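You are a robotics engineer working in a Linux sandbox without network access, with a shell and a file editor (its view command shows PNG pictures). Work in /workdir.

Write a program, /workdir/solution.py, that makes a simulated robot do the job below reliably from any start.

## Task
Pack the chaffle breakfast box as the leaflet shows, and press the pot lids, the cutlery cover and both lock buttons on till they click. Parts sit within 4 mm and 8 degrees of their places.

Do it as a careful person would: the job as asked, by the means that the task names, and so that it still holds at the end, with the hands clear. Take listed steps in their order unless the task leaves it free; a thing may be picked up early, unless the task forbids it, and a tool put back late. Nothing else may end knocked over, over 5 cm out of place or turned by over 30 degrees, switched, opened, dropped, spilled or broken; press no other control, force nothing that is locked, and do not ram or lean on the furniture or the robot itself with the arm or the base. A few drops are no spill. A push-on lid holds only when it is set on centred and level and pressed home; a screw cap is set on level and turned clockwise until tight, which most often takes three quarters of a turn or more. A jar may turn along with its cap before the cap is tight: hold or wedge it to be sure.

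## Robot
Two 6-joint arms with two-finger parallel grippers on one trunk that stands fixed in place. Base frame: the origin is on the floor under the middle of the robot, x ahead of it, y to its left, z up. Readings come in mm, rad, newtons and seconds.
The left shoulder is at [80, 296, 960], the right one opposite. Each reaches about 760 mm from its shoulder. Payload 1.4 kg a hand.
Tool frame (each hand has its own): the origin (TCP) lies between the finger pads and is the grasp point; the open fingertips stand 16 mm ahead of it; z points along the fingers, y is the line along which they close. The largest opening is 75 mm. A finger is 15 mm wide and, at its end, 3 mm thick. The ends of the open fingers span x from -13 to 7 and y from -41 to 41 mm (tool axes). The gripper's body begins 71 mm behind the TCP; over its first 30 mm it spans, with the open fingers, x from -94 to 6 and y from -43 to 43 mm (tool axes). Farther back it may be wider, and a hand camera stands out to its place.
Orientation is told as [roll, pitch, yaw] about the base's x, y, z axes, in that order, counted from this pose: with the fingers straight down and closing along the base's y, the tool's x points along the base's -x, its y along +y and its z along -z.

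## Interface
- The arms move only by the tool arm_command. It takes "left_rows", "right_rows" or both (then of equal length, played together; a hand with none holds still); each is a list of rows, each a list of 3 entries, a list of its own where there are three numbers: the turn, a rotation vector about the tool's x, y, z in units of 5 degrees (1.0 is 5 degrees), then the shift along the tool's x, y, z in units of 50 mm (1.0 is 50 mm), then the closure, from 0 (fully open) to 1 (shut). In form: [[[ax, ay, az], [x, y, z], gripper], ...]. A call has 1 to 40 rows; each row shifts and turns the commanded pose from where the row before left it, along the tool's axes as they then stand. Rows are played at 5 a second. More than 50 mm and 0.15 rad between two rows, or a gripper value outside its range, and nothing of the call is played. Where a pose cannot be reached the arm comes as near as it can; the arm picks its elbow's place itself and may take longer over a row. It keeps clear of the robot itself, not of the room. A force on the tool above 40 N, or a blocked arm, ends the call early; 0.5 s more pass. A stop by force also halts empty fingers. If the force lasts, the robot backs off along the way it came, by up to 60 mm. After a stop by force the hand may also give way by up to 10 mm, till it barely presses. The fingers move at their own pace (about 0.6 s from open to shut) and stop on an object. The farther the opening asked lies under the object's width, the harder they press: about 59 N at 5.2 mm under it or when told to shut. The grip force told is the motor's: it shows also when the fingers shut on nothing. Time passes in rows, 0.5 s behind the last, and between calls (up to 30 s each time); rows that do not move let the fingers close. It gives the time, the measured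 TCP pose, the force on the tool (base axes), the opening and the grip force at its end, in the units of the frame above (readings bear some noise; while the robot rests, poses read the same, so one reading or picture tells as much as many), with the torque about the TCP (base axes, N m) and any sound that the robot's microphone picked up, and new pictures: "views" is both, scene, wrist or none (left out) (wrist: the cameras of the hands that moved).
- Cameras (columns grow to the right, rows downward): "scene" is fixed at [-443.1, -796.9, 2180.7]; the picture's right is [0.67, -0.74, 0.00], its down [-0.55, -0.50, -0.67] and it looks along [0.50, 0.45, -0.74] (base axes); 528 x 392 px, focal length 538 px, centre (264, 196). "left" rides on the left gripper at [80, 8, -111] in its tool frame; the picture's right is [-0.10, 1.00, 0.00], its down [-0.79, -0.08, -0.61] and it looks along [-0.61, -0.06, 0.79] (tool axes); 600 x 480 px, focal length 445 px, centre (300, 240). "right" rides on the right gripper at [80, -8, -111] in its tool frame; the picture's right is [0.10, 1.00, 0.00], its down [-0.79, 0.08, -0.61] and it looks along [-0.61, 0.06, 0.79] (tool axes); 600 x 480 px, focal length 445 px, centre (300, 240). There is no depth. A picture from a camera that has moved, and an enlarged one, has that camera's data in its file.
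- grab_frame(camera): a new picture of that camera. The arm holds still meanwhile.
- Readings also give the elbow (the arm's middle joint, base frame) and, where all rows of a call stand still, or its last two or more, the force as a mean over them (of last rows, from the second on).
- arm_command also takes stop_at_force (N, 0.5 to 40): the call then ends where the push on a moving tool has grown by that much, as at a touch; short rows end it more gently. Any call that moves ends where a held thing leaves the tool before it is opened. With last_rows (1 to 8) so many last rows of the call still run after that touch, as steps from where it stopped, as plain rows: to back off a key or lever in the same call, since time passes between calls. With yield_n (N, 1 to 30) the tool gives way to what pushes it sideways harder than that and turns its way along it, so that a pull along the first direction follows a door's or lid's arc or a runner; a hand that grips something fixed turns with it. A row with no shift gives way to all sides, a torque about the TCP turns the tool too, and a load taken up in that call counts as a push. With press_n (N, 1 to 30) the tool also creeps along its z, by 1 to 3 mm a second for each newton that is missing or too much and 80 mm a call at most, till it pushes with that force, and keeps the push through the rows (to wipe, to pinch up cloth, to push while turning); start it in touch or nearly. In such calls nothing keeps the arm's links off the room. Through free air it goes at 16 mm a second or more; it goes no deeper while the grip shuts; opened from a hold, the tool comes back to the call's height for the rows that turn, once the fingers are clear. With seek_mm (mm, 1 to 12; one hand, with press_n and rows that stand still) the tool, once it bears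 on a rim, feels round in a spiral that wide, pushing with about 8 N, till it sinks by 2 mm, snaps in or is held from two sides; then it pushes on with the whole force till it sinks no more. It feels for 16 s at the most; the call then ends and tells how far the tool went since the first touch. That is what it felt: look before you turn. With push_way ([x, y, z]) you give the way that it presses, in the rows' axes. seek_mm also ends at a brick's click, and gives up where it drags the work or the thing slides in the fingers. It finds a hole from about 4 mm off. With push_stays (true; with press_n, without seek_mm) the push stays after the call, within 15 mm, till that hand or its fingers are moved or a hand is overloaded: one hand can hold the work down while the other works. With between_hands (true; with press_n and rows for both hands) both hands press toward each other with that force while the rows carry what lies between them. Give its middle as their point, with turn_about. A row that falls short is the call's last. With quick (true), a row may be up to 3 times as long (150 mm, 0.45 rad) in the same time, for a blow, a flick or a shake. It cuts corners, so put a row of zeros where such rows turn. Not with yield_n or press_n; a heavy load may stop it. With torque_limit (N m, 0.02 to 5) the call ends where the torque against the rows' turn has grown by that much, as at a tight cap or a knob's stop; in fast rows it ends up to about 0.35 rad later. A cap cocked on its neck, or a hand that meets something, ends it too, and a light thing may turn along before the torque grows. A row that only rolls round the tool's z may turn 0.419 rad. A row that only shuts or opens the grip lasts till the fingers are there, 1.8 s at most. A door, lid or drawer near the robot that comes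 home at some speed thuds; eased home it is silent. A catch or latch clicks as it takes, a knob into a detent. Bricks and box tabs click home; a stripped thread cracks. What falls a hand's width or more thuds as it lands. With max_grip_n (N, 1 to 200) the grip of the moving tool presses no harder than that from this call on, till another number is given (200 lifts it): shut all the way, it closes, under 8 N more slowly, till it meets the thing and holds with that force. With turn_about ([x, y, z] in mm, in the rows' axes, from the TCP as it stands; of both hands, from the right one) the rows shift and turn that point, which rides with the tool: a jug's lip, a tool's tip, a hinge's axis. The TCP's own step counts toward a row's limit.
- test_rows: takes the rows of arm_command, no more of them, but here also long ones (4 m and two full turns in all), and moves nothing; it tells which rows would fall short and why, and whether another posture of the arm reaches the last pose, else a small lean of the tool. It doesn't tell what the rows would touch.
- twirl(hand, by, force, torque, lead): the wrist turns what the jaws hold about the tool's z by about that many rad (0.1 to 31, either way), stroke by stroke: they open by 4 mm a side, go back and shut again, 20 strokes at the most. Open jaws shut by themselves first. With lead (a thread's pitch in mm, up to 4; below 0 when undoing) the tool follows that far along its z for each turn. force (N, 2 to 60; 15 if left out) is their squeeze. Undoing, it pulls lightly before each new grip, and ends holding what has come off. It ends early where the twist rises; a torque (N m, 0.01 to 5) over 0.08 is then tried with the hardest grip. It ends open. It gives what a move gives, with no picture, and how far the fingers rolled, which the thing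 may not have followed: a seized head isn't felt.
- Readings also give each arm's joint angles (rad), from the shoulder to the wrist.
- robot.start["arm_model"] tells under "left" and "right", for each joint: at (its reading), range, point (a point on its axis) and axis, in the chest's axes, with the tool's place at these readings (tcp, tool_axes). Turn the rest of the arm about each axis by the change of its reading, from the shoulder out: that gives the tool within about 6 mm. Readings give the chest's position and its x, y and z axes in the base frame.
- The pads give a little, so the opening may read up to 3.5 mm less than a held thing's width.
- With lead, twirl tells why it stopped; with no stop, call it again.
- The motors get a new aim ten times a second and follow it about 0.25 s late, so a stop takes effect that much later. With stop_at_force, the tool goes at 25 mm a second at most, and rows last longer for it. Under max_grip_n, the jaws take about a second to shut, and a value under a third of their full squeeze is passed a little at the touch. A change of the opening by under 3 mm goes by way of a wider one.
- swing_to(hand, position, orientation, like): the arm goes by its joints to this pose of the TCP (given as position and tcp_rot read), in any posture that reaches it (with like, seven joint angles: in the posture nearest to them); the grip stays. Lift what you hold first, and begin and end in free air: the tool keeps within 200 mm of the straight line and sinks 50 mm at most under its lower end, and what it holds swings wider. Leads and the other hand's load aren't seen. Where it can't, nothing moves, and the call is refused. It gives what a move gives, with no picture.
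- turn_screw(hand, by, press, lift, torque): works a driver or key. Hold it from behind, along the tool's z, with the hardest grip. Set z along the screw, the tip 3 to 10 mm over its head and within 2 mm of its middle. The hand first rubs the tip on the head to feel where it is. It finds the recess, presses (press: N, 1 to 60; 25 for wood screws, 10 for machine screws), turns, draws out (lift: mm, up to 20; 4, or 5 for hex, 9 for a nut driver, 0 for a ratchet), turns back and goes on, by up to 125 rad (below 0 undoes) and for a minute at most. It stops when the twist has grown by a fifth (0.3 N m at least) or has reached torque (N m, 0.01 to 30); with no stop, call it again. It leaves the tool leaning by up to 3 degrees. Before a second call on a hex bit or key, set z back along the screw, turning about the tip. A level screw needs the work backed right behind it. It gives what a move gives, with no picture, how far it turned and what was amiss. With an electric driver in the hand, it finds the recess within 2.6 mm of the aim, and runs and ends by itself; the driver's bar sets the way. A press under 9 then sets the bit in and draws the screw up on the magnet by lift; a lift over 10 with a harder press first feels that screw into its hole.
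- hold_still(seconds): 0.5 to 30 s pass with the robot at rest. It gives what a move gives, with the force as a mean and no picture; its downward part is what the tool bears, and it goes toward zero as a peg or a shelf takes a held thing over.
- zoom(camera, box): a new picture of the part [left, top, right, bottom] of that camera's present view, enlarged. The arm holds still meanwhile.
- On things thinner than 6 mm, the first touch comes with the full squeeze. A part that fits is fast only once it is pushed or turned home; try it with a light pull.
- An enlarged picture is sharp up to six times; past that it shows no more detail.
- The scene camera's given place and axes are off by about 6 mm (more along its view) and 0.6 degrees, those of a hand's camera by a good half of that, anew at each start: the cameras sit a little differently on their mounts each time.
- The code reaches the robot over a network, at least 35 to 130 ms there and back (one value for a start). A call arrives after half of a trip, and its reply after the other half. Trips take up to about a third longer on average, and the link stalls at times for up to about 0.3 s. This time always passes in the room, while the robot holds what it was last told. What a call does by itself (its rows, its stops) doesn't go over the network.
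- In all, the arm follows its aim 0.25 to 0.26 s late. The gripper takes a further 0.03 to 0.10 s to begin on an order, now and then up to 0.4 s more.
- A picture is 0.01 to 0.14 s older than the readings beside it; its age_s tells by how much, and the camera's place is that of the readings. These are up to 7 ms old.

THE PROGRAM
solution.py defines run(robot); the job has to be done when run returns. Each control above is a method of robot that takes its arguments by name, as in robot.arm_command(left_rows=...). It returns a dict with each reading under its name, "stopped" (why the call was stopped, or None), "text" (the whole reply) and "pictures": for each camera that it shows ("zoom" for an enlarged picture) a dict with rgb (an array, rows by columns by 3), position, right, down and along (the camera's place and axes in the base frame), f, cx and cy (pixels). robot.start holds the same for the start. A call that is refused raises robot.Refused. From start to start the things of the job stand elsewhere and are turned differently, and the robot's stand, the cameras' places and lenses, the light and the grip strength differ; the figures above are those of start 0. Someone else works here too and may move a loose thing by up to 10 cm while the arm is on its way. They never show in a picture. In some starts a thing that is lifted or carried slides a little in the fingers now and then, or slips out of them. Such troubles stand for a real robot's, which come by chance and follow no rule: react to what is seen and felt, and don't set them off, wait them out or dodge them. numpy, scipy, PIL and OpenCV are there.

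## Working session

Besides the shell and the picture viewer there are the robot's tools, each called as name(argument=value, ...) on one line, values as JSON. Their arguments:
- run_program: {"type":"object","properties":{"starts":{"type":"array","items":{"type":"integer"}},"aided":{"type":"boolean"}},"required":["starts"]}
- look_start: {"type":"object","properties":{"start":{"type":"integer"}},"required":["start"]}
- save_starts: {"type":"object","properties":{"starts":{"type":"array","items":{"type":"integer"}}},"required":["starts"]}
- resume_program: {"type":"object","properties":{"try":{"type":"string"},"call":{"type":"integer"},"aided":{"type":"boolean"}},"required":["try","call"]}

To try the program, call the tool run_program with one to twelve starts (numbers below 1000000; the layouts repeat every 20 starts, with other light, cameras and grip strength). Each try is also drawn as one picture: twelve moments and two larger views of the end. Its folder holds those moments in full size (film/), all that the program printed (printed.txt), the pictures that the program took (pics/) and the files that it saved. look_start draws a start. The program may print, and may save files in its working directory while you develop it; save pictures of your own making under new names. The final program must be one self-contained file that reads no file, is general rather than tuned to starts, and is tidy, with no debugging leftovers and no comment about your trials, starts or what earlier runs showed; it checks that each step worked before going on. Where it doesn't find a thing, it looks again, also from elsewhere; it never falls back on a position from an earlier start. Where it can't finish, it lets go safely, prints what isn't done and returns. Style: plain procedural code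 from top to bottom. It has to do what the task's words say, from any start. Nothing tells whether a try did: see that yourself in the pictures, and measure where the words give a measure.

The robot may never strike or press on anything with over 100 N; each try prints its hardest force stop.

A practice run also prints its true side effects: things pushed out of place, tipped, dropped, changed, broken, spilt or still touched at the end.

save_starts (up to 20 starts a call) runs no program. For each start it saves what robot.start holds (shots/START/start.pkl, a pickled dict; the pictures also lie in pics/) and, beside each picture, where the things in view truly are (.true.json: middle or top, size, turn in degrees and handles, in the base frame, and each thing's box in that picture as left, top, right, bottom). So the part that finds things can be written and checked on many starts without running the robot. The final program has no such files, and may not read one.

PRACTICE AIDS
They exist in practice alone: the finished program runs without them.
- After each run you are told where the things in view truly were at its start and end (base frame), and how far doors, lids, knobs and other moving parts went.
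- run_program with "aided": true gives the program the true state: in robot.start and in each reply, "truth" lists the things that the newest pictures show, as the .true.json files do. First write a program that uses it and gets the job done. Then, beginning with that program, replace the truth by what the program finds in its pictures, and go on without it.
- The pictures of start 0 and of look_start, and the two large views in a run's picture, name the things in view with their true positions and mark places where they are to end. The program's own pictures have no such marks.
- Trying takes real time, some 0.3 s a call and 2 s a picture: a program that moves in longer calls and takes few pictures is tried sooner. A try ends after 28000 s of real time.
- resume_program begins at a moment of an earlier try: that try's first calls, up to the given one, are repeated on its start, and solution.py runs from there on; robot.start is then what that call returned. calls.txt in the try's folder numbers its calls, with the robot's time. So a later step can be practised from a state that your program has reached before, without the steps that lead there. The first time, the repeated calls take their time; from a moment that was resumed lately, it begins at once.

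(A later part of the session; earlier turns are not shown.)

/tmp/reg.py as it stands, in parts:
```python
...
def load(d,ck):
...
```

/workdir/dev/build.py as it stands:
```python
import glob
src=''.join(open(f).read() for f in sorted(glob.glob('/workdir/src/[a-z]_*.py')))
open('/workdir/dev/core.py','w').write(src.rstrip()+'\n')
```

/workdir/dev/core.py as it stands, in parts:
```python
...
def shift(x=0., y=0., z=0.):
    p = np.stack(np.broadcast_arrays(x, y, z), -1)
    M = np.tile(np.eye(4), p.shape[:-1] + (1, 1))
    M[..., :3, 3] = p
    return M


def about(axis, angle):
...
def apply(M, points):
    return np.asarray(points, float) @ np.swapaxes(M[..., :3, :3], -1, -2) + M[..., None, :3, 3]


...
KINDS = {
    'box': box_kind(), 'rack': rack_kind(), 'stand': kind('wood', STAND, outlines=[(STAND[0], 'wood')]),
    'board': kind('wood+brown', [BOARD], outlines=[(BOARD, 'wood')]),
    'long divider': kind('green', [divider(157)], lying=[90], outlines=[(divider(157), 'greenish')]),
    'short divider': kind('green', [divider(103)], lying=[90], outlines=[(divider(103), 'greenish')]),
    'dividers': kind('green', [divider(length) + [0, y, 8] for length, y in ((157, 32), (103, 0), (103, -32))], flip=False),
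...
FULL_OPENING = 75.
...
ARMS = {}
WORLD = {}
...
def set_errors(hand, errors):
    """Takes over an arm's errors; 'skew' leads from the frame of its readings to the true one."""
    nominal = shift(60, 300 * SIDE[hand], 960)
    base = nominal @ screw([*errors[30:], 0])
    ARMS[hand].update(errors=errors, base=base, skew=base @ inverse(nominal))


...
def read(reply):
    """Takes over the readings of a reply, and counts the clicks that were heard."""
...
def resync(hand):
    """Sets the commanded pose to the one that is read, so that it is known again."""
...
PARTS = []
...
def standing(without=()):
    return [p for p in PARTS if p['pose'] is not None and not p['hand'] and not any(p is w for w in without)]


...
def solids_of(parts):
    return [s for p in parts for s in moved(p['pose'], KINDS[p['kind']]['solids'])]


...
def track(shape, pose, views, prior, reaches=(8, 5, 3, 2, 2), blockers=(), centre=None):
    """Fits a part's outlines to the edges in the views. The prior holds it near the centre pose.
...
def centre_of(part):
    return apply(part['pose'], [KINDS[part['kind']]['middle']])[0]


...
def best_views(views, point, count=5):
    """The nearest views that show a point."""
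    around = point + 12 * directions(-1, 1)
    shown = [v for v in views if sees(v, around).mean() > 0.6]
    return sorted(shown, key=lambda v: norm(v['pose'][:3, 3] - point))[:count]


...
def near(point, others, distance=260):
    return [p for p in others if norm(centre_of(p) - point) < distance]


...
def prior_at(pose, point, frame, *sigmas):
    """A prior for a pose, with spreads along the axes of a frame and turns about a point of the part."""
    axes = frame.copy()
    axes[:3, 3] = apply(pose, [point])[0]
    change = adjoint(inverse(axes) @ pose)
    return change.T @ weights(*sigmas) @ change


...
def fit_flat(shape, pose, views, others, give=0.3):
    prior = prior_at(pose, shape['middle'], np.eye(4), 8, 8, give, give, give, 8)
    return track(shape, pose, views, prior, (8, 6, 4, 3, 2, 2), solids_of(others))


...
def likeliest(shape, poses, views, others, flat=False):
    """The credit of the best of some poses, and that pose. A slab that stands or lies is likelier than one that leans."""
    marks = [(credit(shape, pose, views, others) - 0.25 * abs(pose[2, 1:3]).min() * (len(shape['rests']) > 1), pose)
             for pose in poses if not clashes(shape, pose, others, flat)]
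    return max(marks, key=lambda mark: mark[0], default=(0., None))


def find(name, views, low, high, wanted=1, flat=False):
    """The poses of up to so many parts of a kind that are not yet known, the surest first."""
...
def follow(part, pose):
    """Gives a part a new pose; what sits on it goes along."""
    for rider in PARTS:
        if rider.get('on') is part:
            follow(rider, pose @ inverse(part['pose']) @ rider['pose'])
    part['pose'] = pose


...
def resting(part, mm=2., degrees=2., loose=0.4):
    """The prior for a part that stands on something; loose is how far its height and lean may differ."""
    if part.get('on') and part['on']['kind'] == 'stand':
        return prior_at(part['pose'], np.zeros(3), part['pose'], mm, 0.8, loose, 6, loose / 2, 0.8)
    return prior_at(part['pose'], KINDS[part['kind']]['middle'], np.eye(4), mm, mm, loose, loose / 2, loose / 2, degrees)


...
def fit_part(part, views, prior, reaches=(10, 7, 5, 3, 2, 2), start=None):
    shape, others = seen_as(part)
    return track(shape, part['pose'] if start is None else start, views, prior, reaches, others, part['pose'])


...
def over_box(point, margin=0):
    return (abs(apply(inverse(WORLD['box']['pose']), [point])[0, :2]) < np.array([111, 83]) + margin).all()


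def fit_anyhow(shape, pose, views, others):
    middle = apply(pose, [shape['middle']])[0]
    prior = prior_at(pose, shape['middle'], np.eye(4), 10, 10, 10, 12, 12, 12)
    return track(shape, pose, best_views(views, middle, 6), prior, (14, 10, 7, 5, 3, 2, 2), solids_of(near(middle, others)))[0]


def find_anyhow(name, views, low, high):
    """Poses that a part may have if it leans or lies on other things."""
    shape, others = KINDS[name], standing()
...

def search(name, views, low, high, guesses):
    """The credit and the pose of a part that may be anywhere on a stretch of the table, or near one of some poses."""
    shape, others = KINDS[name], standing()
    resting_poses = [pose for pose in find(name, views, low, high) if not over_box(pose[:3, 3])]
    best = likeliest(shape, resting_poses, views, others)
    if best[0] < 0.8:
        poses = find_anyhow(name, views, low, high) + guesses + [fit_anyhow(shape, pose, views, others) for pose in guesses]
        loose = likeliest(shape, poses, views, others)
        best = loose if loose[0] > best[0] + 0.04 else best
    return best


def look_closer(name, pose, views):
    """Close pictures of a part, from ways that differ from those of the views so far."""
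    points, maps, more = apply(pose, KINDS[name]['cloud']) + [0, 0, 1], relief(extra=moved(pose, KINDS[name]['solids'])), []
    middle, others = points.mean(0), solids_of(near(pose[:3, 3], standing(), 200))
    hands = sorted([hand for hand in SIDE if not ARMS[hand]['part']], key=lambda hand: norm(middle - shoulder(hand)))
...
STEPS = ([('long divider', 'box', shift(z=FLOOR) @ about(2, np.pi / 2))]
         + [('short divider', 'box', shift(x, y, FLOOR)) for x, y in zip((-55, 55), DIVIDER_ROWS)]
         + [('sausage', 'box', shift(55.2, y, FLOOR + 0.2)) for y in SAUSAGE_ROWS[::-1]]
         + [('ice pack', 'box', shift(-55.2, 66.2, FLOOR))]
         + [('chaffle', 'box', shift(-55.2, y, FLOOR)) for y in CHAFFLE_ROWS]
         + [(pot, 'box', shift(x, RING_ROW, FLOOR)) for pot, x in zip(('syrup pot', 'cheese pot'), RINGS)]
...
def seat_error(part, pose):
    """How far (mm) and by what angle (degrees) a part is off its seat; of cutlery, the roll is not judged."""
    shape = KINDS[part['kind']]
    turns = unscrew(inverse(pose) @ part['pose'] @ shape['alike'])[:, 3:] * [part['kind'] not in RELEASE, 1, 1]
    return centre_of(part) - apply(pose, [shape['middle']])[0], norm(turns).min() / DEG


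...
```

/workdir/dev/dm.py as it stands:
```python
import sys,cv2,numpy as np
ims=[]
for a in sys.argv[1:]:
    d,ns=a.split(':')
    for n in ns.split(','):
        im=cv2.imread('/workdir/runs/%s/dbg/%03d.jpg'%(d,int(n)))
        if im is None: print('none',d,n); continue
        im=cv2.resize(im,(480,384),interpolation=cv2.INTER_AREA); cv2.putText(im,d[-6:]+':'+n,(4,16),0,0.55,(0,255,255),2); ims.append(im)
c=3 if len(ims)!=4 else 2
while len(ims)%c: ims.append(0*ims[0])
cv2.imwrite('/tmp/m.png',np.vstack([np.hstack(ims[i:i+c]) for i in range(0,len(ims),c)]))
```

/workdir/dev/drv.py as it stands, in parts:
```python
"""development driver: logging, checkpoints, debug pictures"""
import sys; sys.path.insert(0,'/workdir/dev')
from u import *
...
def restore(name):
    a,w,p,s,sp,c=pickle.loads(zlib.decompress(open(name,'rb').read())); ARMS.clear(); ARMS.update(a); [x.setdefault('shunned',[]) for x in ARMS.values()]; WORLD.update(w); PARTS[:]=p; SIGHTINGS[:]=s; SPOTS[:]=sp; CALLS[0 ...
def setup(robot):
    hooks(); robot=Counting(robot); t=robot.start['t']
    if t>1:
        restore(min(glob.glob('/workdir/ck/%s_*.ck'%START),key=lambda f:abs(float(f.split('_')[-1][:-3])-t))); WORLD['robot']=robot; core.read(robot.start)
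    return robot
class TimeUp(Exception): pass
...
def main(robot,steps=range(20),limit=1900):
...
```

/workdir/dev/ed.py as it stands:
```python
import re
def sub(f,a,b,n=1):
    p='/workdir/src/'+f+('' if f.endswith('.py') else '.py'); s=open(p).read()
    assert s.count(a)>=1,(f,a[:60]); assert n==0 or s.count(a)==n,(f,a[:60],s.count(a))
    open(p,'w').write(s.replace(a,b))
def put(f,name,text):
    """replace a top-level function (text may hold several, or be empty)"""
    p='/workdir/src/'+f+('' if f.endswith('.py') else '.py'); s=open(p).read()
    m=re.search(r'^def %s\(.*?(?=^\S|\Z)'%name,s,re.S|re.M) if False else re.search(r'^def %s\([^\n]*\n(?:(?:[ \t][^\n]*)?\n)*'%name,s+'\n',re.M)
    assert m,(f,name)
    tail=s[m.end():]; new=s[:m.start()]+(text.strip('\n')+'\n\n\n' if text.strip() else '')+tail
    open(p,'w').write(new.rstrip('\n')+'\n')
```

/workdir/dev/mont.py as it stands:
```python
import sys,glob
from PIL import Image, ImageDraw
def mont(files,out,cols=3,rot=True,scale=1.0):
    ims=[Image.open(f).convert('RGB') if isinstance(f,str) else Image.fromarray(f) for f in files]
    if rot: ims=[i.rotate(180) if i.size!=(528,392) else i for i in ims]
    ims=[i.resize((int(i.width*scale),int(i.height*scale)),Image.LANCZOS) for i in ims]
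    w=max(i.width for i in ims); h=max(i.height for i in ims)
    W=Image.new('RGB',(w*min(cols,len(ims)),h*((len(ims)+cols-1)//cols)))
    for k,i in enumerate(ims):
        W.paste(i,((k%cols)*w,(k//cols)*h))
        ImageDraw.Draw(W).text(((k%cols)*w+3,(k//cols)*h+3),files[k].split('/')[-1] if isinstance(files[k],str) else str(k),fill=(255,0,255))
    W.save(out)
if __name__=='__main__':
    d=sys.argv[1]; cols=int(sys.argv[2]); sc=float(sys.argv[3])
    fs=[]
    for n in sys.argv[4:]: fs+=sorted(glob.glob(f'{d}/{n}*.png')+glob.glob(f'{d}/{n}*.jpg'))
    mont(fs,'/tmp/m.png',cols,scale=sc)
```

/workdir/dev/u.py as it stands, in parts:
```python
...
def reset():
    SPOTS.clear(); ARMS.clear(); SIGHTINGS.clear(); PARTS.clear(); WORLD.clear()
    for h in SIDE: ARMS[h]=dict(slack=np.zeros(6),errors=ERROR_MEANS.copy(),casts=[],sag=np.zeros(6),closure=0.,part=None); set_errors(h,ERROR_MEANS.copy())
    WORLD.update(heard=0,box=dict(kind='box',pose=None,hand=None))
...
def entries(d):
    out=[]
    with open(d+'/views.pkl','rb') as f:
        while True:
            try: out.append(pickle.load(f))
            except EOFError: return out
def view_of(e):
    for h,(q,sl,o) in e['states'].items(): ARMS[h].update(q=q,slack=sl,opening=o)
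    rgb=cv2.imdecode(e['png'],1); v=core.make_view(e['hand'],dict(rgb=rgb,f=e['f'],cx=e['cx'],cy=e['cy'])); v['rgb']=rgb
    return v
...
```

View /tmp/m.png

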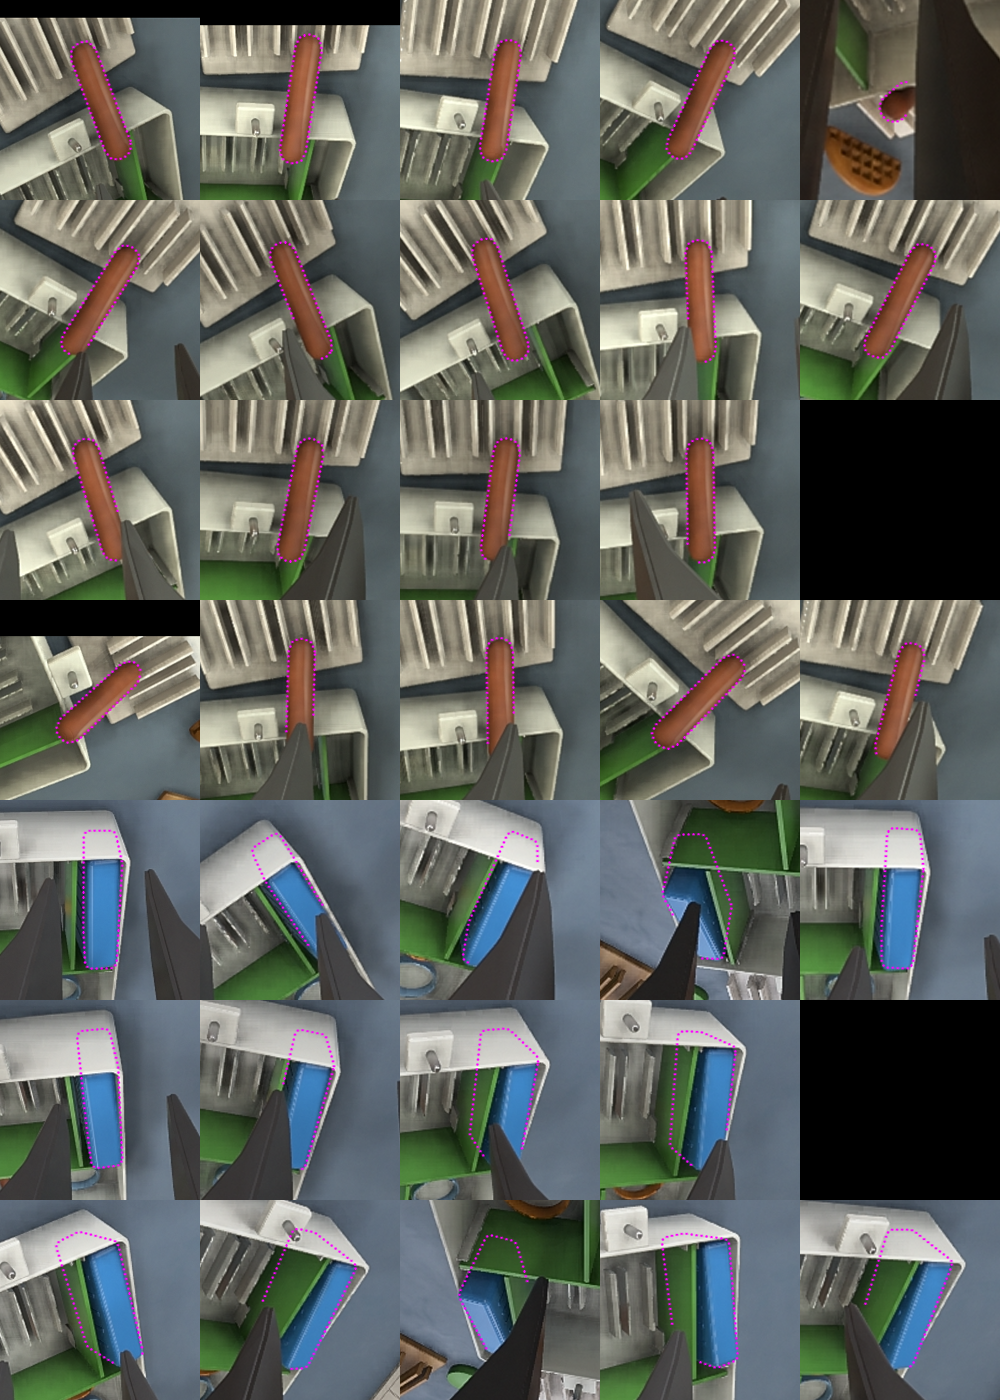

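```bash
cd /workdir; cat > /tmp/e1.py <<'E'
import sys; sys.path.insert(0,'/workdir/dev')
from ed import *
put('i_observing','fit_anyhow','''
def fit_anyhow(shape, pose, views, others):
    """Fits a part that is free to lean; of the poses that leave it alike, the most upright is taken."""
    middle = apply(pose, [shape['middle']])[0]
    prior = prior_at(pose, shape['middle'], np.eye(4), 10, 10, 10, 12, 12, 12)
    poses = track(shape, pose, best_views(views, middle, 6), prior, (14, 10, 7, 5, 3, 2, 2), solids_of(near(middle, others)))[0] @ shape['alike']
    return poses[poses[:, 2, 2].round(3).argmax()]
''')
sub('../dev/drv',"WORLD['robot']=robot; core.read(robot.start)\n","""WORLD['robot']=robot; t0=WORLD['t']; core.read(robot.start)
        if abs(t0-t)>1:
            for h,a in ARMS.items(): a['closure']=1-a['opening']/FULL_OPENING; core.resync(h)
""")
E
python3 /tmp/e1.py; python3 dev/build.py; cat dev/solution_dev.py; sed -n 161,172p runs/030_start79/log.txt | cut -c1-200
cat > solution.py <<'E'
import sys; sys.path.insert(0,'/workdir/dev')
import drv
def run(robot):
    drv.main(robot,{'34':[5],'79':[4]}[drv.START])
E
```

```text
import sys; sys.path.insert(0,'/workdir/dev'); import drv
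def run(robot): drv.main(robot)
 779.5 c491 p112 ##### STEP 4 sausage
 779.5 c491 p112 grab left sausage [453. 237. 757.] mark 14.79 which 0 span 20  lean1 roll1 at [ 8.  0. 23.] slant [0. 0. 0.]
 787.8 c494 p113  observe sausage s0.95 d[-0.5 -0.7  0.3 -0.  -0.4 -0.9] warp [ 0.  -0.1  0.1  0.  -0.  -0. ] 
 791.2 c497 p113  lower -> [7.1 0. ] left 0.66 F [ 0. -0.  2.] xy [ 1.2 -0.4]
 793.7 c500 p113  settle -> [ 1.3 -0.5  0.6]
 795.3 c501 p113 grab -> opening 19.30
 796.8 c503 p114 way_down -> 3.15
 796.8 c503 p114 set_down left sausage [393. -90. 743.] drop 6.60 lean12 roll12
 800.2 c505 p114  TEXT stopped in row 11 (left hand): the held thing left the tool; the commanded pose is now the measured one
 803.9 c506 p114 recover !!! the left arm stopped: stopped in row 11 (left hand): the held thing left the tool; the commanded pose is now the measured one [0.7, 17.2]
 806.2 c508 p114  look_for sausage
 819.4 c518 p119  look_for -> [482.  82. 757.] [-0.08 -0.    1.  ]
```

resume_program(try="030_start34", call=422)

```text
start 34: the program ran to its end; ended at 896 s after 118 calls; force stops 0; side effects: none; picture: runs/031_start34/film.png
truly, at the start (base frame, mm): breakfast box middle [586.0, -23.0, 778.0], turned -91.0 degrees; long divider middle [713.0, 189.0, 775.0], turned -105.0 degrees; short divider middle [682.0, 197.0, 775.0], turned -105.0 degrees; short divider middle [651.0, 205.0, 775.0], turned -105.0 degrees; ice pack middle [537.0, 412.0, 766.0], turned -108.0 degrees; chaffle half middle [333.0, 405.0, 763.0], turned -97.0 degrees; chaffle half middle [744.0, 307.0, 763.0], turned 12.0 degrees; chaffle half middle [419.0, 255.0, 754.0], turned -151.0 degrees; chaffle half middle [433.0, 113.0, 768.0], turned 100.0 degrees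; sausage link middle [397.0, 435.0, 754.0], turned 119.0 degrees; sausage link middle [337.0, 177.0, 750.0], turned 124.0 degrees; syrup pot middle [441.0, -3.0, 759.0], turned -172.0 degrees; cream cheese pot middle [378.0, 65.0, 759.0], turned 177.0 degrees; breakfast box lid middle [599.0, -342.0, 748.0], turned -87.0 degrees; travel fork middle [403.0, -400.0, 744.0], turned -90.0 degrees; travel spoon middle [348.0, -441.0, 744.0], turned -99.0 degrees
truly, at the end (base frame, mm): breakfast box middle [428.0, -37.0, 778.0], turned -91.0 degrees; long divider middle [427.0, -36.0, 771.0], turned 179.0 degrees; short divider middle [477.0, 18.0, 771.0], turned 89.0 degrees; short divider middle [423.0, -90.0, 771.0], turned 89.0 degrees; ice pack middle [496.0, 24.0, 770.0], turned 89.0 degrees; chaffle half middle [333.0, 405.0, 763.0], turned -97.0 degrees; chaffle half middle [744.0, 307.0, 763.0], turned 12.0 degrees; chaffle half middle [419.0, 255.0, 754.0], turned -151.0 degrees; chaffle half middle [321.0, -325.0, 763.0], turned 87.0 degrees; sausage link middle [402.0, -91.0, 754.0], turned 90.0 degrees; sausage link middle [368.0, -89.0, 754.0], turned 89.0 degrees; syrup pot middle [353.0, -236.0, 759.0], turned 141.0 degrees; cream cheese pot middle [543.0, 290.0, 759.0], turned -141.0 degrees; breakfast box lid middle [599.0, -342.0, 748.0], turned -87.0 degrees; travel fork middle [403.0, -400.0, 744.0], turned -90.0 degrees; travel spoon middle [348.0, -441.0, 744.0], turned -99.0 degrees
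ended, setbacks 5 failed []
```

resume_program(try="030_start79", call=508)

```text
start 79: the program ran to its end; ended at 1238 s after 317 calls; force stops 0; side effects: bb board tipped; bb half0 on the floor; bb board on the floor; bb rack was pushed out of place; picture: runs/032_start79/film.png
truly, at the start (base frame, mm): breakfast box middle [552.0, -79.0, 778.0], turned -96.0 degrees; long divider middle [755.0, 113.0, 775.0], turned -77.0 degrees; short divider middle [724.0, 106.0, 775.0], turned -77.0 degrees; short divider middle [693.0, 99.0, 775.0], turned -77.0 degrees; ice pack middle [704.0, 275.0, 766.0], turned -130.0 degrees; chaffle half middle [438.0, 410.0, 763.0], turned -7.0 degrees; chaffle half middle [356.0, 198.0, 769.0], turned 42.0 degrees; chaffle half middle [552.0, 195.0, 763.0], turned 108.0 degrees; chaffle half middle [789.0, 364.0, 763.0], turned 115.0 degrees; sausage link middle [364.0, 335.0, 756.0], turned -44.0 degrees; sausage link middle [440.0, 234.0, 759.0], turned 86.0 degrees; syrup pot middle [375.0, -122.0, 759.0], turned 110.0 degrees; cream cheese pot middle [378.0, -15.0, 759.0], turned 81.0 degrees; breakfast box lid middle [590.0, -386.0, 748.0], turned -89.0 degrees; travel fork middle [393.0, -435.0, 744.0], turned -90.0 degrees; travel spoon middle [348.0, -453.0, 744.0], turned -95.0 degrees
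truly, at the end (base frame, mm): breakfast box middle [433.0, 333.0, 778.0], turned -48.0 degrees; long divider middle [460.0, 310.0, 760.0], turned 179.0 degrees; short divider middle [431.0, 407.0, 771.0], turned -47.0 degrees; short divider middle [457.0, 286.0, 759.0], turned -40.0 degrees; ice pack middle [708.0, 281.0, 766.0], turned -133.0 degrees; chaffle half middle [281.0, 512.0, 23.0], turned 171.0 degrees; chaffle half middle [354.0, 204.0, 763.0], turned 47.0 degrees; chaffle half middle [641.0, 297.0, 763.0], turned 131.0 degrees; chaffle half middle [789.0, 364.0, 763.0], turned 115.0 degrees; sausage link middle [426.0, 249.0, 754.0], turned -45.0 degrees; sausage link middle [384.0, 372.0, 768.0], turned -18.0 degrees; syrup pot middle [460.0, -258.0, 759.0], turned 56.0 degrees; cream cheese pot middle [416.0, 502.0, 759.0], turned 131.0 degrees; breakfast box lid middle [590.0, -386.0, 748.0], turned -89.0 degrees; travel fork middle [393.0, -435.0, 744.0], turned -90.0 degrees; travel spoon middle [348.0, -453.0, 744.0], turned -95.0 degrees
ended, setbacks 6 failed [(4, 'the sausage does not go in')]
```

```bash
cd /workdir; cut -c1-230 runs/032_start79/log.txt | head -70; echo; cut -c1-230 runs/031_start34/log.txt | head -80
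```

```text
 803.4 c493 p0 ##### STEP 4 sausage
 803.4 c493 p0 grab left sausage [453. 237. 757.] mark 15.07 which 0 span 20  lean8 roll1 at [-7.  0. 22.] slant [0. 0. 0.]
 810.5 c496 p1  observe sausage s0.00 d[0. 0. 0. 0. 0. 0.] warp [0. 0. 0. 0. 0. 0.] 
 810.5 c496 p1 recover !!! the sausage is not where it was [36.9, 17.2]
 810.5 c496 p1  look_for sausage
 822.1 c506 p6   search -> sausage 0.88 (array([477.,  93., 786.]), array([-0.68,  0.02,  0.74]))
 822.1 c506 p6  look_for -> [477.  93. 786.] [-0.68  0.02  0.74]
 822.1 c506 p6 seat_error -> sausage [ 86.7 182.5  33.5] 42.55
 822.1 c506 p6 grab left sausage [477.  93. 786.] mark 12.71 which 0 span 20  lean30 roll1 at [-8.  0. 23.] slant [0. 0. 0.]
 832.1 c509 p7  observe sausage s0.97 d[ 0.4 -0.6  1.6 -0.4  0.4  0.2] warp [-0.   0.   0.3 -0.  -0.  -0. ] 
 836.5 c513 p7  lower -> [25.1 12.5  0. ] left -1.07 F [-1. -0.  1.] xy [-1.   0.2]
 838.8 c515 p7 grab -> opening 19.50
 840.3 c517 p8 way_down -> 2.99
 840.3 c517 p8 set_down left sausage [392. -90. 743.] drop 6.24 lean16 roll9
 851.6 c521 p10  observe box s0.63 d[ 3.7  0.1 -0.  -0.  -0.   0. ] sausage s0.95 d[ 0.4 -0.3  0.6 -0.4  0.3  0.7] warp [ 0.6  0.1 -0.1  0.   0.  -0. ] 
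 863.2 c531 p10  settle -> [-0.4  0.8  3.9]
 865.2 c533 p10  lower -> [6.2] left 14.93 F [-3.  4. 10.] xy [ 1.5 -1.8]
 869.4 c537 p12  in_hand True slid [-1.3 -0.4 -0.   0.   6.4  0.5]
 869.4 c537 p12  observe box s0.56 d[-0.1  0.2  0.  -0.   0.   0.2] sausage s0.97 d[ 0.2  0.3  0.2  0.2 -0.1 -0. ] warp [ 0.2 -0.5  0.4  0.1 -0.2  0.1] 
 880.1 c546 p12  settle -> [ 2.2 -3.8  2.8]
 882.2 c548 p12  lower -> [6.2] left 14.54 F [-4.  2. 10.] xy [ 2.4 -3.4]
 883.8 c551 p14  in_hand True slid [-1.  -0.1 -0.6  0.1  6.1  0.1]
 883.8 c551 p14  observe box s0.56 d[ 0.3 -0.2  0.  -0.  -0.  -0.1] sausage s0.98 d[ 0.2  0.2  0.1  0.1 -0.1  0. ] warp [ 0.4 -0.2  0.4  0.  -0.1  0. ] 
 887.7 c552 p14  settle -> [ -9.   17.6 -22.3]
 895.8 c561 p14  settle -> [1.7 0.8 3.5]
 897.8 c563 p14  lower -> [6.2] left 16.03 F [-1.  2.  9.] xy [ 4.5 -5.3]
 899.5 c566 p16  observe box s0.57 d[ 0.8  0.8  0.  -0.  -0.  -0.1] sausage s0.97 d[ 0.1  0.  -0.1  0.2  2.8 -0. ] warp [ 0.5 -0.7 -0.3 -0.1  0.1  0. ] 
 903.1 c567 p16  settle -> [ -8.6   0.8 -16.3]
 911.1 c576 p16  settle -> [ 2.8 -3.3  3.4]
 913.2 c578 p16  lower -> [6.2] left 13.97 F [-1. -1. 13.] xy [ 5.7 -5.6]
 914.8 c581 p18  in_hand True slid [-1.  -0.1 -1.3 -0.2  8.4 -0. ]
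 914.8 c581 p18  observe box s0.64 d[-0.3 -0.3  0.1 -0.  -0.   0.2] sausage s0.95 d[ 0.3  0.3  0.2  0.2 -0.1  0. ] warp [ 0.5 -0.3  0.6  0.  -0.   0. ] 
 914.8 c581 p18 recover !!! the sausage has slid in the fingers [18.8, 17.2]
 918.5 c582 p18 way_down -> -inf
 918.5 c582 p18 hand_over left sausage [344. -73. 972.] [33.  8.  1.] mark 8.87
 928.4 c587 p20  observe sausage s0.91 d[-0.1 -0.   0.   0.  -0.2 -0.1] warp [-0.1 -0.3  0.2  0.   0.  -0. ] 
 942.2 c593 p20 way_down -> 3.96
 942.2 c593 p20 set_down right sausage [393. -94. 744.] drop 1.44 lean15 roll12
 950.0 c597 p22  observe box s0.74 d[-0.2  0.3 -0.  -0.  -0.   0.1] sausage s0.95 d[-0.3  0.3  0.8  0.2 -0.2  0.4] warp [ 0.3  0.1 -0.2 -0.  -0.1 -0. ] 
 959.7 c606 p22  settle -> [2.  0.8 0.8]
 961.6 c608 p22  lower -> [7.  1.4] left 2.88 F [-4. -2.  4.] xy [ 0.5 -2. ]
 964.4 c612 p24 observe box s0.74 d[-0.3 -0.1 -0.  -0.   0.   0.1] sausage s0.52 d[-0.  -8.6  1.9  0.   0.6  2.8] warp [ 0.3 -0.1 -0.3 -0.  -0.1  0.1] 
 964.4 c612 p24 seat_error -> sausage [-8.8  0.5  0. ] 3.59
 964.4 c612 p24 recover !!! the sausage sits askew [34.3, 23.9]
 970.2 c613 p24 recover !!! no hand can get hold of the sausage [34.3, 23.9]
 970.2 c613 p24  look_for sausage
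 982.6 c623 p29   search -> sausage 0.80 (array([ 383., -100.,  761.]), array([-0.04, -0.04,  1.  ]))
 982.6 c623 p29  look_for -> [ 383. -100.  761.] [-0.04 -0.04  1.  ]
 982.6 c623 p29 seat_error -> sausage [-9.  -6.3  8.1] 7.92
 982.6 c623 p29 grab right sausage [ 383. -100.  761.] mark 12.35 which 0 span 20  lean3 roll2 at [10.  0. 24.] slant [0. 0. 0.]
 998.0 c627 p30  observe box s0.56 d[ 1.   0.4  0.  -0.  -0.1 -0.1] sausage s0.91 d[ 0.9 -1.1  1.3 -0.1 -0.1 -0.2] warp [-0.3  0.1  0.   0.1 -0.3 -0. ] 
1003.5 c631 p30  lower -> [7.4 0. ] left -0.47 F [-0. -0.  1.] xy [-0.2 -0.5]
1006.6 c634 p30 grab -> opening 18.40
1008.5 c636 p31 way_down -> 3.54
1008.5 c636 p31 set_down right sausage [393. -95. 743.] drop 4.83 lean7 roll7
1015.2 c640 p33  observe box s0.67 d[-1.2 -0.2 -0.   0.  -0.   0.2] sausage s0.91 d[-2.3  0.6  0.1  0.2  0.2  0.8] warp [ 0.4  0.1 -0.6 -0.1 -0.1 -0. ] 
1023.0 c645 p33  settle -> [ 0.2 -0.5  1.3]
1025.6 c648 p33  lower -> [7.  4.8] left 11.02 F [-2. -1.  9.] xy [ 0.2 -0.8]
1027.5 c651 p35  in_hand True slid [ 2.   0.1  1.2 -0.4 -8.8  0.1]
1027.5 c651 p35  observe box s0.66 d[ 0.  -0.1  0.   0.  -0.   0. ] sausage s0.99 d[-0.1  0.1 -0.1 -0.1 -0.  -0. ] warp [ 0.3  0.2  0.1 -0.1 -0.1 -0. ] 
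1034.7 c655 p35  settle -> [-0.  -0.6  0.8]
1037.2 c658 p35  lower -> [7.  4.8] left 9.15 F [-0.  1.  7.] xy [ 0.4 -0.8]
1041.8 c662 p37  in_hand True slid [ 2.5 -0.2  0.8 -0.4 -9.2  0.3]
1041.8 c662 p37  observe box s0.74 d[ 0.3  0.2 -0.   0.  -0.  -0.1] sausage s0.99 d[-0.1 -0.1 -0.1 -0.2 -0.3  0. ] warp [ 0.6 -0.3 -0.3 -0.1 -0.3  0. ] 
1041.8 c662 p37 recover !!! the sausage has slid in the fingers [34.3, 18.6]
1046.9 c664 p37 way_down -> -inf
1046.9 c664 p37 hand_over right sausage [396. -73. 931.] [-34.   0.  -2.] mark 8.22
1058.1 c669 p39  observe sausage s0.76 d[ 0.   0.6 -2.2  0.2 -0.4  0.1] warp [ 0.4  0.6  0.4 -0.1  0.  -0. ] 
1071.2 c677 p39 way_down -> 3.02
1071.2 c677 p39 set_down left sausage [393. -94. 743.] drop 0.00 lean14 roll8

 619.0 c387 p0 ##### STEP 5 ice pack
 619.0 c387 p0 grab left ice pack [532. 420. 766.] mark 10.66 which 0 span 24  lean22 roll0 at [-32.   0.  60.] slant [0. 0. 0.]
 623.5 c390 p1  observe ice pack s0.00 d[0. 0. 0. 0. 0. 0.] warp [ 0. -0.  0.  0.  0. -0.] 
 623.5 c390 p1 recover !!! the ice pack is not where it was [43.5, 22.0]
 623.5 c390 p1  look_for ice pack
 632.7 c398 p5   search -> ice pack 0.00 None
 677.5 c430 p21   search -> ice pack 0.56 (array([503.,  30., 767.]), array([ 0.07, -0.29,  0.96]))
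 703.6 c437 p24   search -> ice pack 0.58 (array([498.,  30., 769.]), array([ 0.  , -0.12,  0.99]))
 703.6 c437 p24  look_for -> [498.  30. 769.] [ 0.   -0.12  0.99]
 703.6 c437 p24 seat_error -> ice pack [ 6.1  2.9 -1.2] 7.04
 703.6 c437 p24 seat_error -> ice pack [ 6.1  2.9 -1.2] 7.04
 703.6 c437 p24 ease_off_guide
 703.6 c437 p24  grab left ice pack [498.  30. 769.] mark 3.61 which 0 span 24  lean18 roll7 at [39.  0. 56.] slant [0. 0. 0.]
 724.2 c441 p25   observe box s0.83 d[1.4 2.8 0.  0.  0.  0.1] ice pack s0.44 d[ 0.7  0.1 -0.  -0.   0.  -0.2] warp [ 0.4 -0.8 -0.1  0.1 -0.   0.1] 
 724.2 c441 p25 recover !!! the ice pack has shifted [29.2, 22.0]
 724.2 c441 p25 seat_error -> ice pack [ 3.4  4.9 -1.3] 7.07
 724.2 c441 p25 ease_off_guide
 724.2 c441 p25 recover !!! no hand can get hold of the ice pack [29.2, 22.0]
 724.2 c441 p25  look_for ice pack
 737.2 c453 p31   search -> ice pack 0.71 (array([498.,  31., 768.]), array([ 0.  , -0.12,  0.99]))
 764.2 c460 p34   search -> ice pack 0.66 (array([498.,  31., 768.]), array([ 0.  , -0.12,  0.99]))
 764.2 c460 p34  look_for -> [498.  31. 768.] [ 0.   -0.12  0.99]
 764.2 c460 p34 seat_error -> ice pack [ 3.4  4.9 -1.3] 7.07
 764.2 c460 p34 seat_error -> ice pack [ 3.4  4.9 -1.3] 7.07
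 764.2 c460 p34 ease_off_guide
 764.2 c460 p34 recover !!! no hand can get hold of the ice pack [29.2, 22.0]
 764.2 c460 p34  look_for ice pack
 796.9 c471 p39   search -> ice pack 0.63 (array([499.,  29., 767.]), array([-0.05, -0.15,  0.99]))
 818.9 c478 p42   search -> ice pack 0.71 (array([499.,  31., 769.]), array([-0.  ,  0.12,  0.99]))
 818.9 c478 p42  look_for -> [499.  31. 769.] [-0.    0.12  0.99]
 818.9 c478 p42 seat_error -> ice pack [ 3.7  5.  -1.1] 7.00
 818.9 c478 p42 seat_error -> ice pack [ 3.7  5.  -1.1] 7.00
 818.9 c478 p42 recover !!! no hand can get hold of the ice pack [29.2, 22.0]
 818.9 c478 p42  look_for ice pack
 847.7 c491 p48   search -> ice pack 0.70 (array([498.,  33., 766.]), array([0.02, 0.09, 1.  ]))
 876.5 c498 p51   search -> ice pack 0.71 (array([498.,  30., 769.]), array([-0.  ,  0.11,  0.99]))
 876.5 c498 p51  look_for -> [498.  30. 769.] [-0.    0.11  0.99]
 876.5 c498 p51 seat_error -> ice pack [ 3.   4.  -0.3] 6.38
 886.1 c499 p51 === CHECKPOINT step 6 call 499 cpu 84 rss 312 05:29
```

```bash
cd /workdir; cut -c1-230 runs/032_start79/log.txt | tail -n +71; python3 dev/dm.py 032_start79:8,9,10,22,23,31
```

```text
1081.6 c681 p41  observe box s0.62 d[ 0.8 -0.3 -0.  -0.  -0.  -0.1] sausage s0.99 d[ 0.7 -0.2 -3.6 -0.1 -0.  -0. ] warp [ 0.4 -0.1 -0.3  0.  -0.   0. ] 
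1092.5 c690 p41  settle -> [ 0.  -1.   4.2]
1094.6 c692 p41  lower -> [ 7.   2.  -3.5] left 16.69 F [-1. -0. 14.] xy [-0.1 -0.9]
1096.2 c695 p43  observe box s0.62 d[ 0.1 -0.3  0.   0.   0.   0.1] sausage s0.95 d[ 0.3 -0.1 -0.4 -0.1 -0.  -0. ] warp [ 0.7 -0.2  0.3  0.2 -0.1  0.1] 
1101.5 c698 p43  settle -> [-0.4  2.4 -6.8]
1109.5 c707 p43  settle -> [-0.  -0.4  3.4]
1111.5 c709 p43  lower -> [ 7.   2.  -3.5] left 15.57 F [-2.  1. 12.] xy [-0.2 -1.2]
1113.1 c712 p45  observe box s0.61 d[ 0.4  0.1  0.  -0.  -0.  -0.2] sausage s0.93 d[ 0.1  0.  -0.1 -0.   0.2  0. ] warp [ 0.8 -0.1  0.3  0.1 -0.  -0. ] 
1123.5 c721 p45  settle -> [-3.4  1.9  1.8]
1125.6 c723 p45  lower -> [ 7.   2.  -3.5] left 14.18 F [-8.  7. 12.] xy [-2.9  1.8]
1127.2 c726 p47  observe box s0.62 d[-0.3  0.3  0.   0.   0.   0.2] sausage s0.95 d[ 0.2 -0.  -0.4 -0.   0.2  0.1] warp [ 0.5 -0.2  0.   0.2 -0.1  0.1] 
1132.6 c729 p47  settle -> [ 0.5  2.1 -6.6]
1140.5 c738 p47  settle -> [ 2.1 -2.1  3.2]
1142.6 c740 p47  lower -> [ 7.   2.  -3.5] left 15.86 F [-1.  0. 11.] xy [ 2.  -1.7]
1144.2 c743 p49  observe box s0.58 d[-0.1 -0.1 -0.   0.   0.   0. ] sausage s0.97 d[-0.2  0.  -0.1  0.   0.4  0. ] warp [ 0.4 -0.1 -0.3  0.1 -0.1  0.1] 
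1149.4 c746 p49  settle -> [-2.5  0.9 -7.7]
1157.3 c755 p49  settle -> [-1.2  0.9  2.8]
1159.4 c757 p49  lower -> [ 7.   2.  -3.5] left 15.50 F [-2. -0. 12.] xy [-1.  1.]
1161.0 c760 p51  observe box s0.59 d[0.1 0.4 0.  0.  0.  0. ] sausage s0.95 d[ 0.   0.1 -0.2 -0.   0.3  0.2] warp [ 0.7 -0.4  0.1  0.2 -0.1  0.1] 
1171.5 c769 p51  settle -> [ 2.5 -2.6  2.7]
1173.6 c771 p51  lower -> [ 7.   2.  -3.5] left 15.28 F [-3.  3. 10.] xy [ 2.2 -2.5]
1176.1 c773 p51 GIVING UP STEP 4 the sausage does not go in
1176.1 c773 p51 way_down -> 2.96
1176.1 c773 p51 set_down left sausage [540. 350. 740.] drop 0.00 lean13 roll0
1180.4 c775 p52  observe sausage s0.51 d[-1.4 -0.5 -2.1 -0.   1.6 -0.7] warp [ 0. -0. -0.  0. -0. -0.] 
1182.7 c776 p52  settle -> [ 12.8 -35.4  14.9]
1186.3 c778 p52  lower -> [-3.5] left 16.02 F [-3. -6. 12.] xy [ 14.5 -32.9]
1193.5 c782 p54  observe sausage s0.59 d[-0.5 -0.3  0.7 -0.2  0.9 -0. ] warp [-0.1  0.  -0.3  0.   0.   0. ] 
1196.9 c783 p54  settle -> [  6.1 -25.8  12.3]
1200.1 c785 p54  lower -> [-3.5] left 16.13 F [-8. -5. 15.] xy [  6.5 -23.7]
1201.5 c786 p54 recover !!! something is in the way of the sausage [18.8, 33.6]
1201.5 c786 p54 way_down -> 3.57
1201.5 c786 p54 set_down left sausage [385. 385. 740.] drop 0.00 lean16 roll0
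1201.5 c787 p54  TEXT heard: thud
1204.4 c788 p55  observe sausage s0.64 d[ 0.4  0.1 -0.2  0.2  0.8 -0.5] warp [-0. -0.  0.  0. -0. -0.] 
1206.6 c789 p55  settle -> [41.5 -7.9 25.1]
1211.0 c791 p55  lower -> [-3.5] left 20.26 F [ 4. -6. 13.] xy [44.6 -8.1]
1216.8 c795 p57  observe sausage s0.75 d[-0.2  0.2  0.3 -0.1  0.4  0.4] warp [-0.1  0.2 -0.2 -0.  -0.  -0. ] 
1220.2 c796 p57  settle -> [33.7 -8.  19.1]
1223.8 c798 p57  lower -> [-3.5] left 19.91 F [ 1. -5. 13.] xy [34.9 -7.1]
1234.8 c804 p57 === CHECKPOINT step 5 call 804 cpu 76 rss 436 06:00
```

View /tmp/m.png

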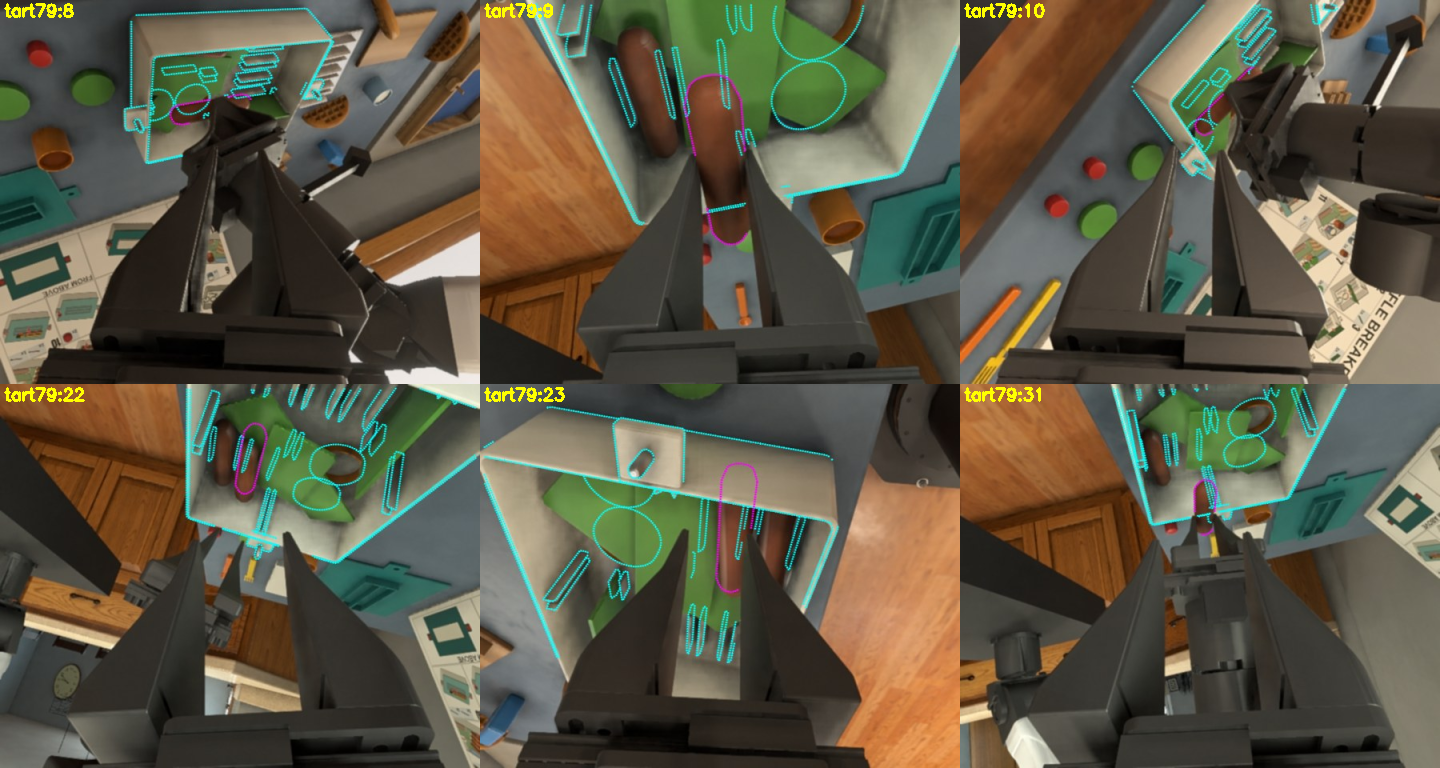

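```bash
cd /workdir; cat > /tmp/e1.py <<'E'
import sys; sys.path.insert(0,'/workdir/dev')
from ed import *
put('i_observing','search','''
def search(name, views, low, high, guesses):
    """The credit and the pose of a part that may be on a stretch of the table, in a seat of the box, or near one of some poses."""
    shape, box = KINDS[name], WORLD['box']
    pose, _, support, count, _ = fit_part(box, best_views(views, centre_of(box)), resting(box, 3, 2, 0.2))
    if support > 0.6 and count > 150:
        follow(box, pose)
    others, seats = standing(), [box['pose'] @ seat for kind, on, seat in STEPS if kind == name and on == 'box']
    poses = [fit_flat(shape, seat, best_views(views, seat[:3, 3]), near(seat[:3, 3], others))[0] for seat in seats]
    best = likeliest(shape, poses + [pose for pose in find(name, views, low, high) if not over_box(pose[:3, 3])], views, others)
    if best[0] < 0.8:
        poses = find_anyhow(name, views, low, high) + guesses + [fit_anyhow(shape, pose, views, others) for pose in guesses]
        loose = likeliest(shape, poses, views, others)
        best = loose if loose[0] > best[0] + 0.04 else best
    return best
''')
E
python3 /tmp/e1.py; python3 dev/build.py
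cat > /tmp/t1.py <<'E'
import sys; sys.path.insert(0,'/workdir/dev')
from u import *
import u, drv, core
def case(run,ck,name,rngs,guess=None,pick=None):
    reset(); drv.restore('/workdir/ck/'+ck)
    for h,a in ARMS.items(): set_errors(h,a['errors'])
    E=entries('/workdir/runs/'+run); rows=[]
    part=[p for p in PARTS if p['kind']==name and not p.get('done')][0]; old=part['pose']; part['pose']=None
    for a,b in rngs:
        V=[view_of(e) for e in E[a:b]]; t=time.time()
        c=np.array(pick,float); g=[] if guess is None else [guess()]
        m,pose=search(name,V,c-180,c+180,g)
        part['pose']=pose
        print(run,a,'%.2f'%m,None if pose is None else (apply(pose,[KINDS[name]['middle']])[0].round(),pose[2,:3].round(2),seat_error(part,WORLD['box']['pose']@STEPS[5][2])),'%.0fs'%(time.time()-t),flush=True)
        part['pose']=None
case('031_start34','34_568.9.ck','ice pack',[(5,24),(25,31),(34,39),(42,48)],None,(490,30))
case('030_start34','34_568.9.ck','ice pack',[(91,96),(102,107),(113,118)],lambda:WORLD['box']['pose']@STEPS[5][2]@shift(z=7)@about(1,-0.17),(490,30))
case('030_start34','34_568.9.ck','ice pack',[(91,96),(102,107),(113,118)],None,(490,30))
E
python3 /tmp/t1.py; cp dev/solution_dev.py solution.py
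```

```text
031_start34 5 0.80 (array([496.,  30., 769.]), array([ 0., -0.,  1.]), (array([ 0.66,  5.93, -0.2 ]), np.float64(0.4254085813972386))) 4s
031_start34 25 0.80 (array([495.,  31., 770.]), array([0., 0., 1.]), (array([ 0.87,  6.67, -0.07]), np.float64(0.5249777288905383))) 5s
031_start34 34 0.70 (array([496.,  31., 770.]), array([0., 0., 1.]), (array([ 1.12,  6.75, -0.07]), np.float64(1.1200595119696974))) 8s
031_start34 42 0.73 (array([495.,  30., 770.]), array([0., 0., 1.]), (array([ 0.47,  5.99, -0.04]), np.float64(0.9847074761355764))) 9s
030_start34 91 0.69 (array([497.,  29., 777.]), array([0.15, 0.1 , 0.98]), (array([3.76, 2.08, 7.15]), np.float64(10.266540775272261))) 13s
030_start34 102 0.78 (array([495.,  26., 774.]), array([ 0.22, -0.02,  0.98]), (array([ 1.87, -0.6 ,  4.55]), np.float64(12.74221437914138))) 11s
030_start34 113 0.80 (array([492.,  28., 777.]), array([ 0.15, -0.13,  0.98]), (array([-1.16,  1.35,  7.22]), np.float64(11.353050756082025))) 11s
030_start34 91 0.65 (array([497.,  19., 770.]), array([-0.,  0.,  1.]), (array([ 3.9 , -8.35,  0.02]), np.float64(1.7487487796318129))) 10s
030_start34 102 0.65 (array([496.,  25., 770.]), array([-0., -0.,  1.]), (array([ 3.04, -1.59,  0.03]), np.float64(2.3516424354679994))) 7s
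030_start34 113 0.68 (array([499.,  25., 770.]), array([-0., -0.,  1.]), (array([ 5.78, -1.83,  0.05]), np.float64(6.370587997794961))) 11s
```

```bash
cd /workdir; for d in runs/02[2-9]_start* runs/030_start*; do grep -H "seat_error -> ice" $d/log.txt | head -2 | sed 's/log.txt.*seat_error//' ; done; grep -h "seat_error" runs/02[3-9]_start*/log.txt runs/030_start*/log.txt | python3 -c "
import sys,re,collections,numpy as np
D=collections.defaultdict(list)
for l in sys.stdin:
    m=re.search(r'-> (.*) \[(.*)\] ([\d.]+)',l); D[m[1]].append([*map(float,m[2].split()),float(m[3])])
np.set_printoptions(precision=1,suppress=True)
for k,v in D.items():
    v=np.array(v); print(k,len(v),'xy',np.percentile(np.hypot(v[:,0],v[:,1]),[50,80,95,100]),'z',np.percentile(v[:,2],[5,50,95]),'ang',np.percentile(v[:,3],[50,95,100]))
"
```

```text
runs/022_start23/ -> ice pack [ 1.6  4.9 -0.2] 1.66
runs/022_start27/ -> ice pack [3.2 1.7 0. ] 1.34
runs/022_start29/ -> ice pack [ 0.8 -0.6 -0.5] 0.31
runs/022_start31/ -> ice pack [ 3.8 -0.5  0.1] 2.76
runs/022_start36/ -> ice pack [ 1.6 -1.3 -1.1] 0.98
runs/023_start20/ -> ice pack [ 0.2 -1.1 -0.3] 0.04
runs/023_start21/ -> ice pack [ 0.2 -0.9 -0.9] 0.32
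runs/023_start22/ -> ice pack [ 2.  -1.2 -0.5] 0.73
runs/023_start24/ -> ice pack [ 0.9 -1.4 -0.5] 1.97
runs/023_start26/ -> ice pack [-0.3 -0.3 -0.9] 0.13
runs/023_start28/ -> ice pack [-0.6 -1.2 -0.5] 0.66
runs/030_start30/ -> ice pack [ 3.6  0.5 -0.5] 1.55
runs/030_start34/ -> ice pack [-0.6  1.3  7.1] 10.32
runs/030_start34/ -> ice pack [ 2.4 -9.4 17.9] 27.42
runs/030_start35/ -> ice pack [ 1.2 -1.3 -0.8] 0.39
runs/030_start53/ -> ice pack [ 4.1 -0.2 -0.1] 1.22
runs/030_start57/ -> ice pack [-1.4  0.6 -0.8] 0.12
runs/030_start79/ -> ice pack [ 0.2 -0.3 -0.7] 1.41
runs/030_start86/ -> ice pack [ 0.7 -0.7  0. ] 0.10
long divider 21 xy [  0.8   1.4 338.  348.3] z [-1.1 -0.2  1.2] ang [ 0.2 68.8 75.4]
short divider 38 xy [1.2 1.8 2.1 4. ] z [-0.2  0.1  0.4] ang [0.2 0.5 0.5]
sausage 31 xy [  1.7   3.2 195.6 207.3] z [-0.6 -0.3  4.8] ang [ 1.8 15.6 60.7]
ice pack 17 xy [1.7 5.8 8.7 9.7] z [-0.9 -0.5 18.3] ang [ 1.2 28.8 34.2]
chaffle 57 xy [  0.9   1.7 447.4 471.7] z [-6.8 -0.3  0. ] ang [  0.3  84.3 114.1]
syrup pot 13 xy [0.6 1.  1.4 1.4] z [-0.6  0.   0.4] ang [1.2 2.1 2.1]
cheese pot 17 xy [  0.6  23.3 292.5 402.3] z [-5.7 -0.4  6.7] ang [ 2.  37.6 49.6]
pot lid 6 xy [ 32.5 225.8 285.3 305.1] z [-32.5  -8.    2.8] ang [41.9 74.  74.3]
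lid 12 xy [0.8 1.  1.2 1.2] z [-0.7 -0.3 -0. ] ang [0.2 0.4 0.4]
fork 11 xy [0.8 1.3 1.7 1.8] z [0.3 0.5 0.6] ang [0.2 0.5 0.7]
spoon 13 xy [  1.    1.6 340.2 378.4] z [-65.6   0.6   0.9] ang [ 0.3  8.2 12.3]
button 4 xy [ 57.1 192.9 283.7 313.9] z [-66.5 -33.2   0.5] ang [1.7 1.8 1.8]grep: runs/024_start25/log.txt: No such file or directory
grep: runs/025_start25/log.txt: No such file or directory
grep: runs/026_start25/log.txt: No such file or directory
```

```bash
cd /workdir; ls start0/pics shots 2>/dev/null | head -30; python3 -c "
import json
print(json.load(open('start0/pics/000_scene.json')))"; ls; ls runs/030_start30
```

```text
shots:
0
1
10
11
12
13
14
15
16
17
18
19
2
3
4
5
6
7
8
9

start0/pics:
000_left.json
000_left.png
000_right.json
000_right.png
000_scene.json
000_scene.png
{'position': [-443.1, -796.9, 2180.7], 'right': [0.6692, -0.7431, 0.0], 'down': [-0.5498, -0.4951, -0.6727], 'along': [0.4999, 0.4502, -0.7399], 'f': 538.5, 'cx': 264.0, 'cy': 196.0, 'age_s': 0.055}
ck
dev
pics
runs
shots
solution.py
src
start0
states
calls.txt
dbg
film
film.png
log.txt
pics
printed.txt
sends.pkl
solution.py
views.pkl
```

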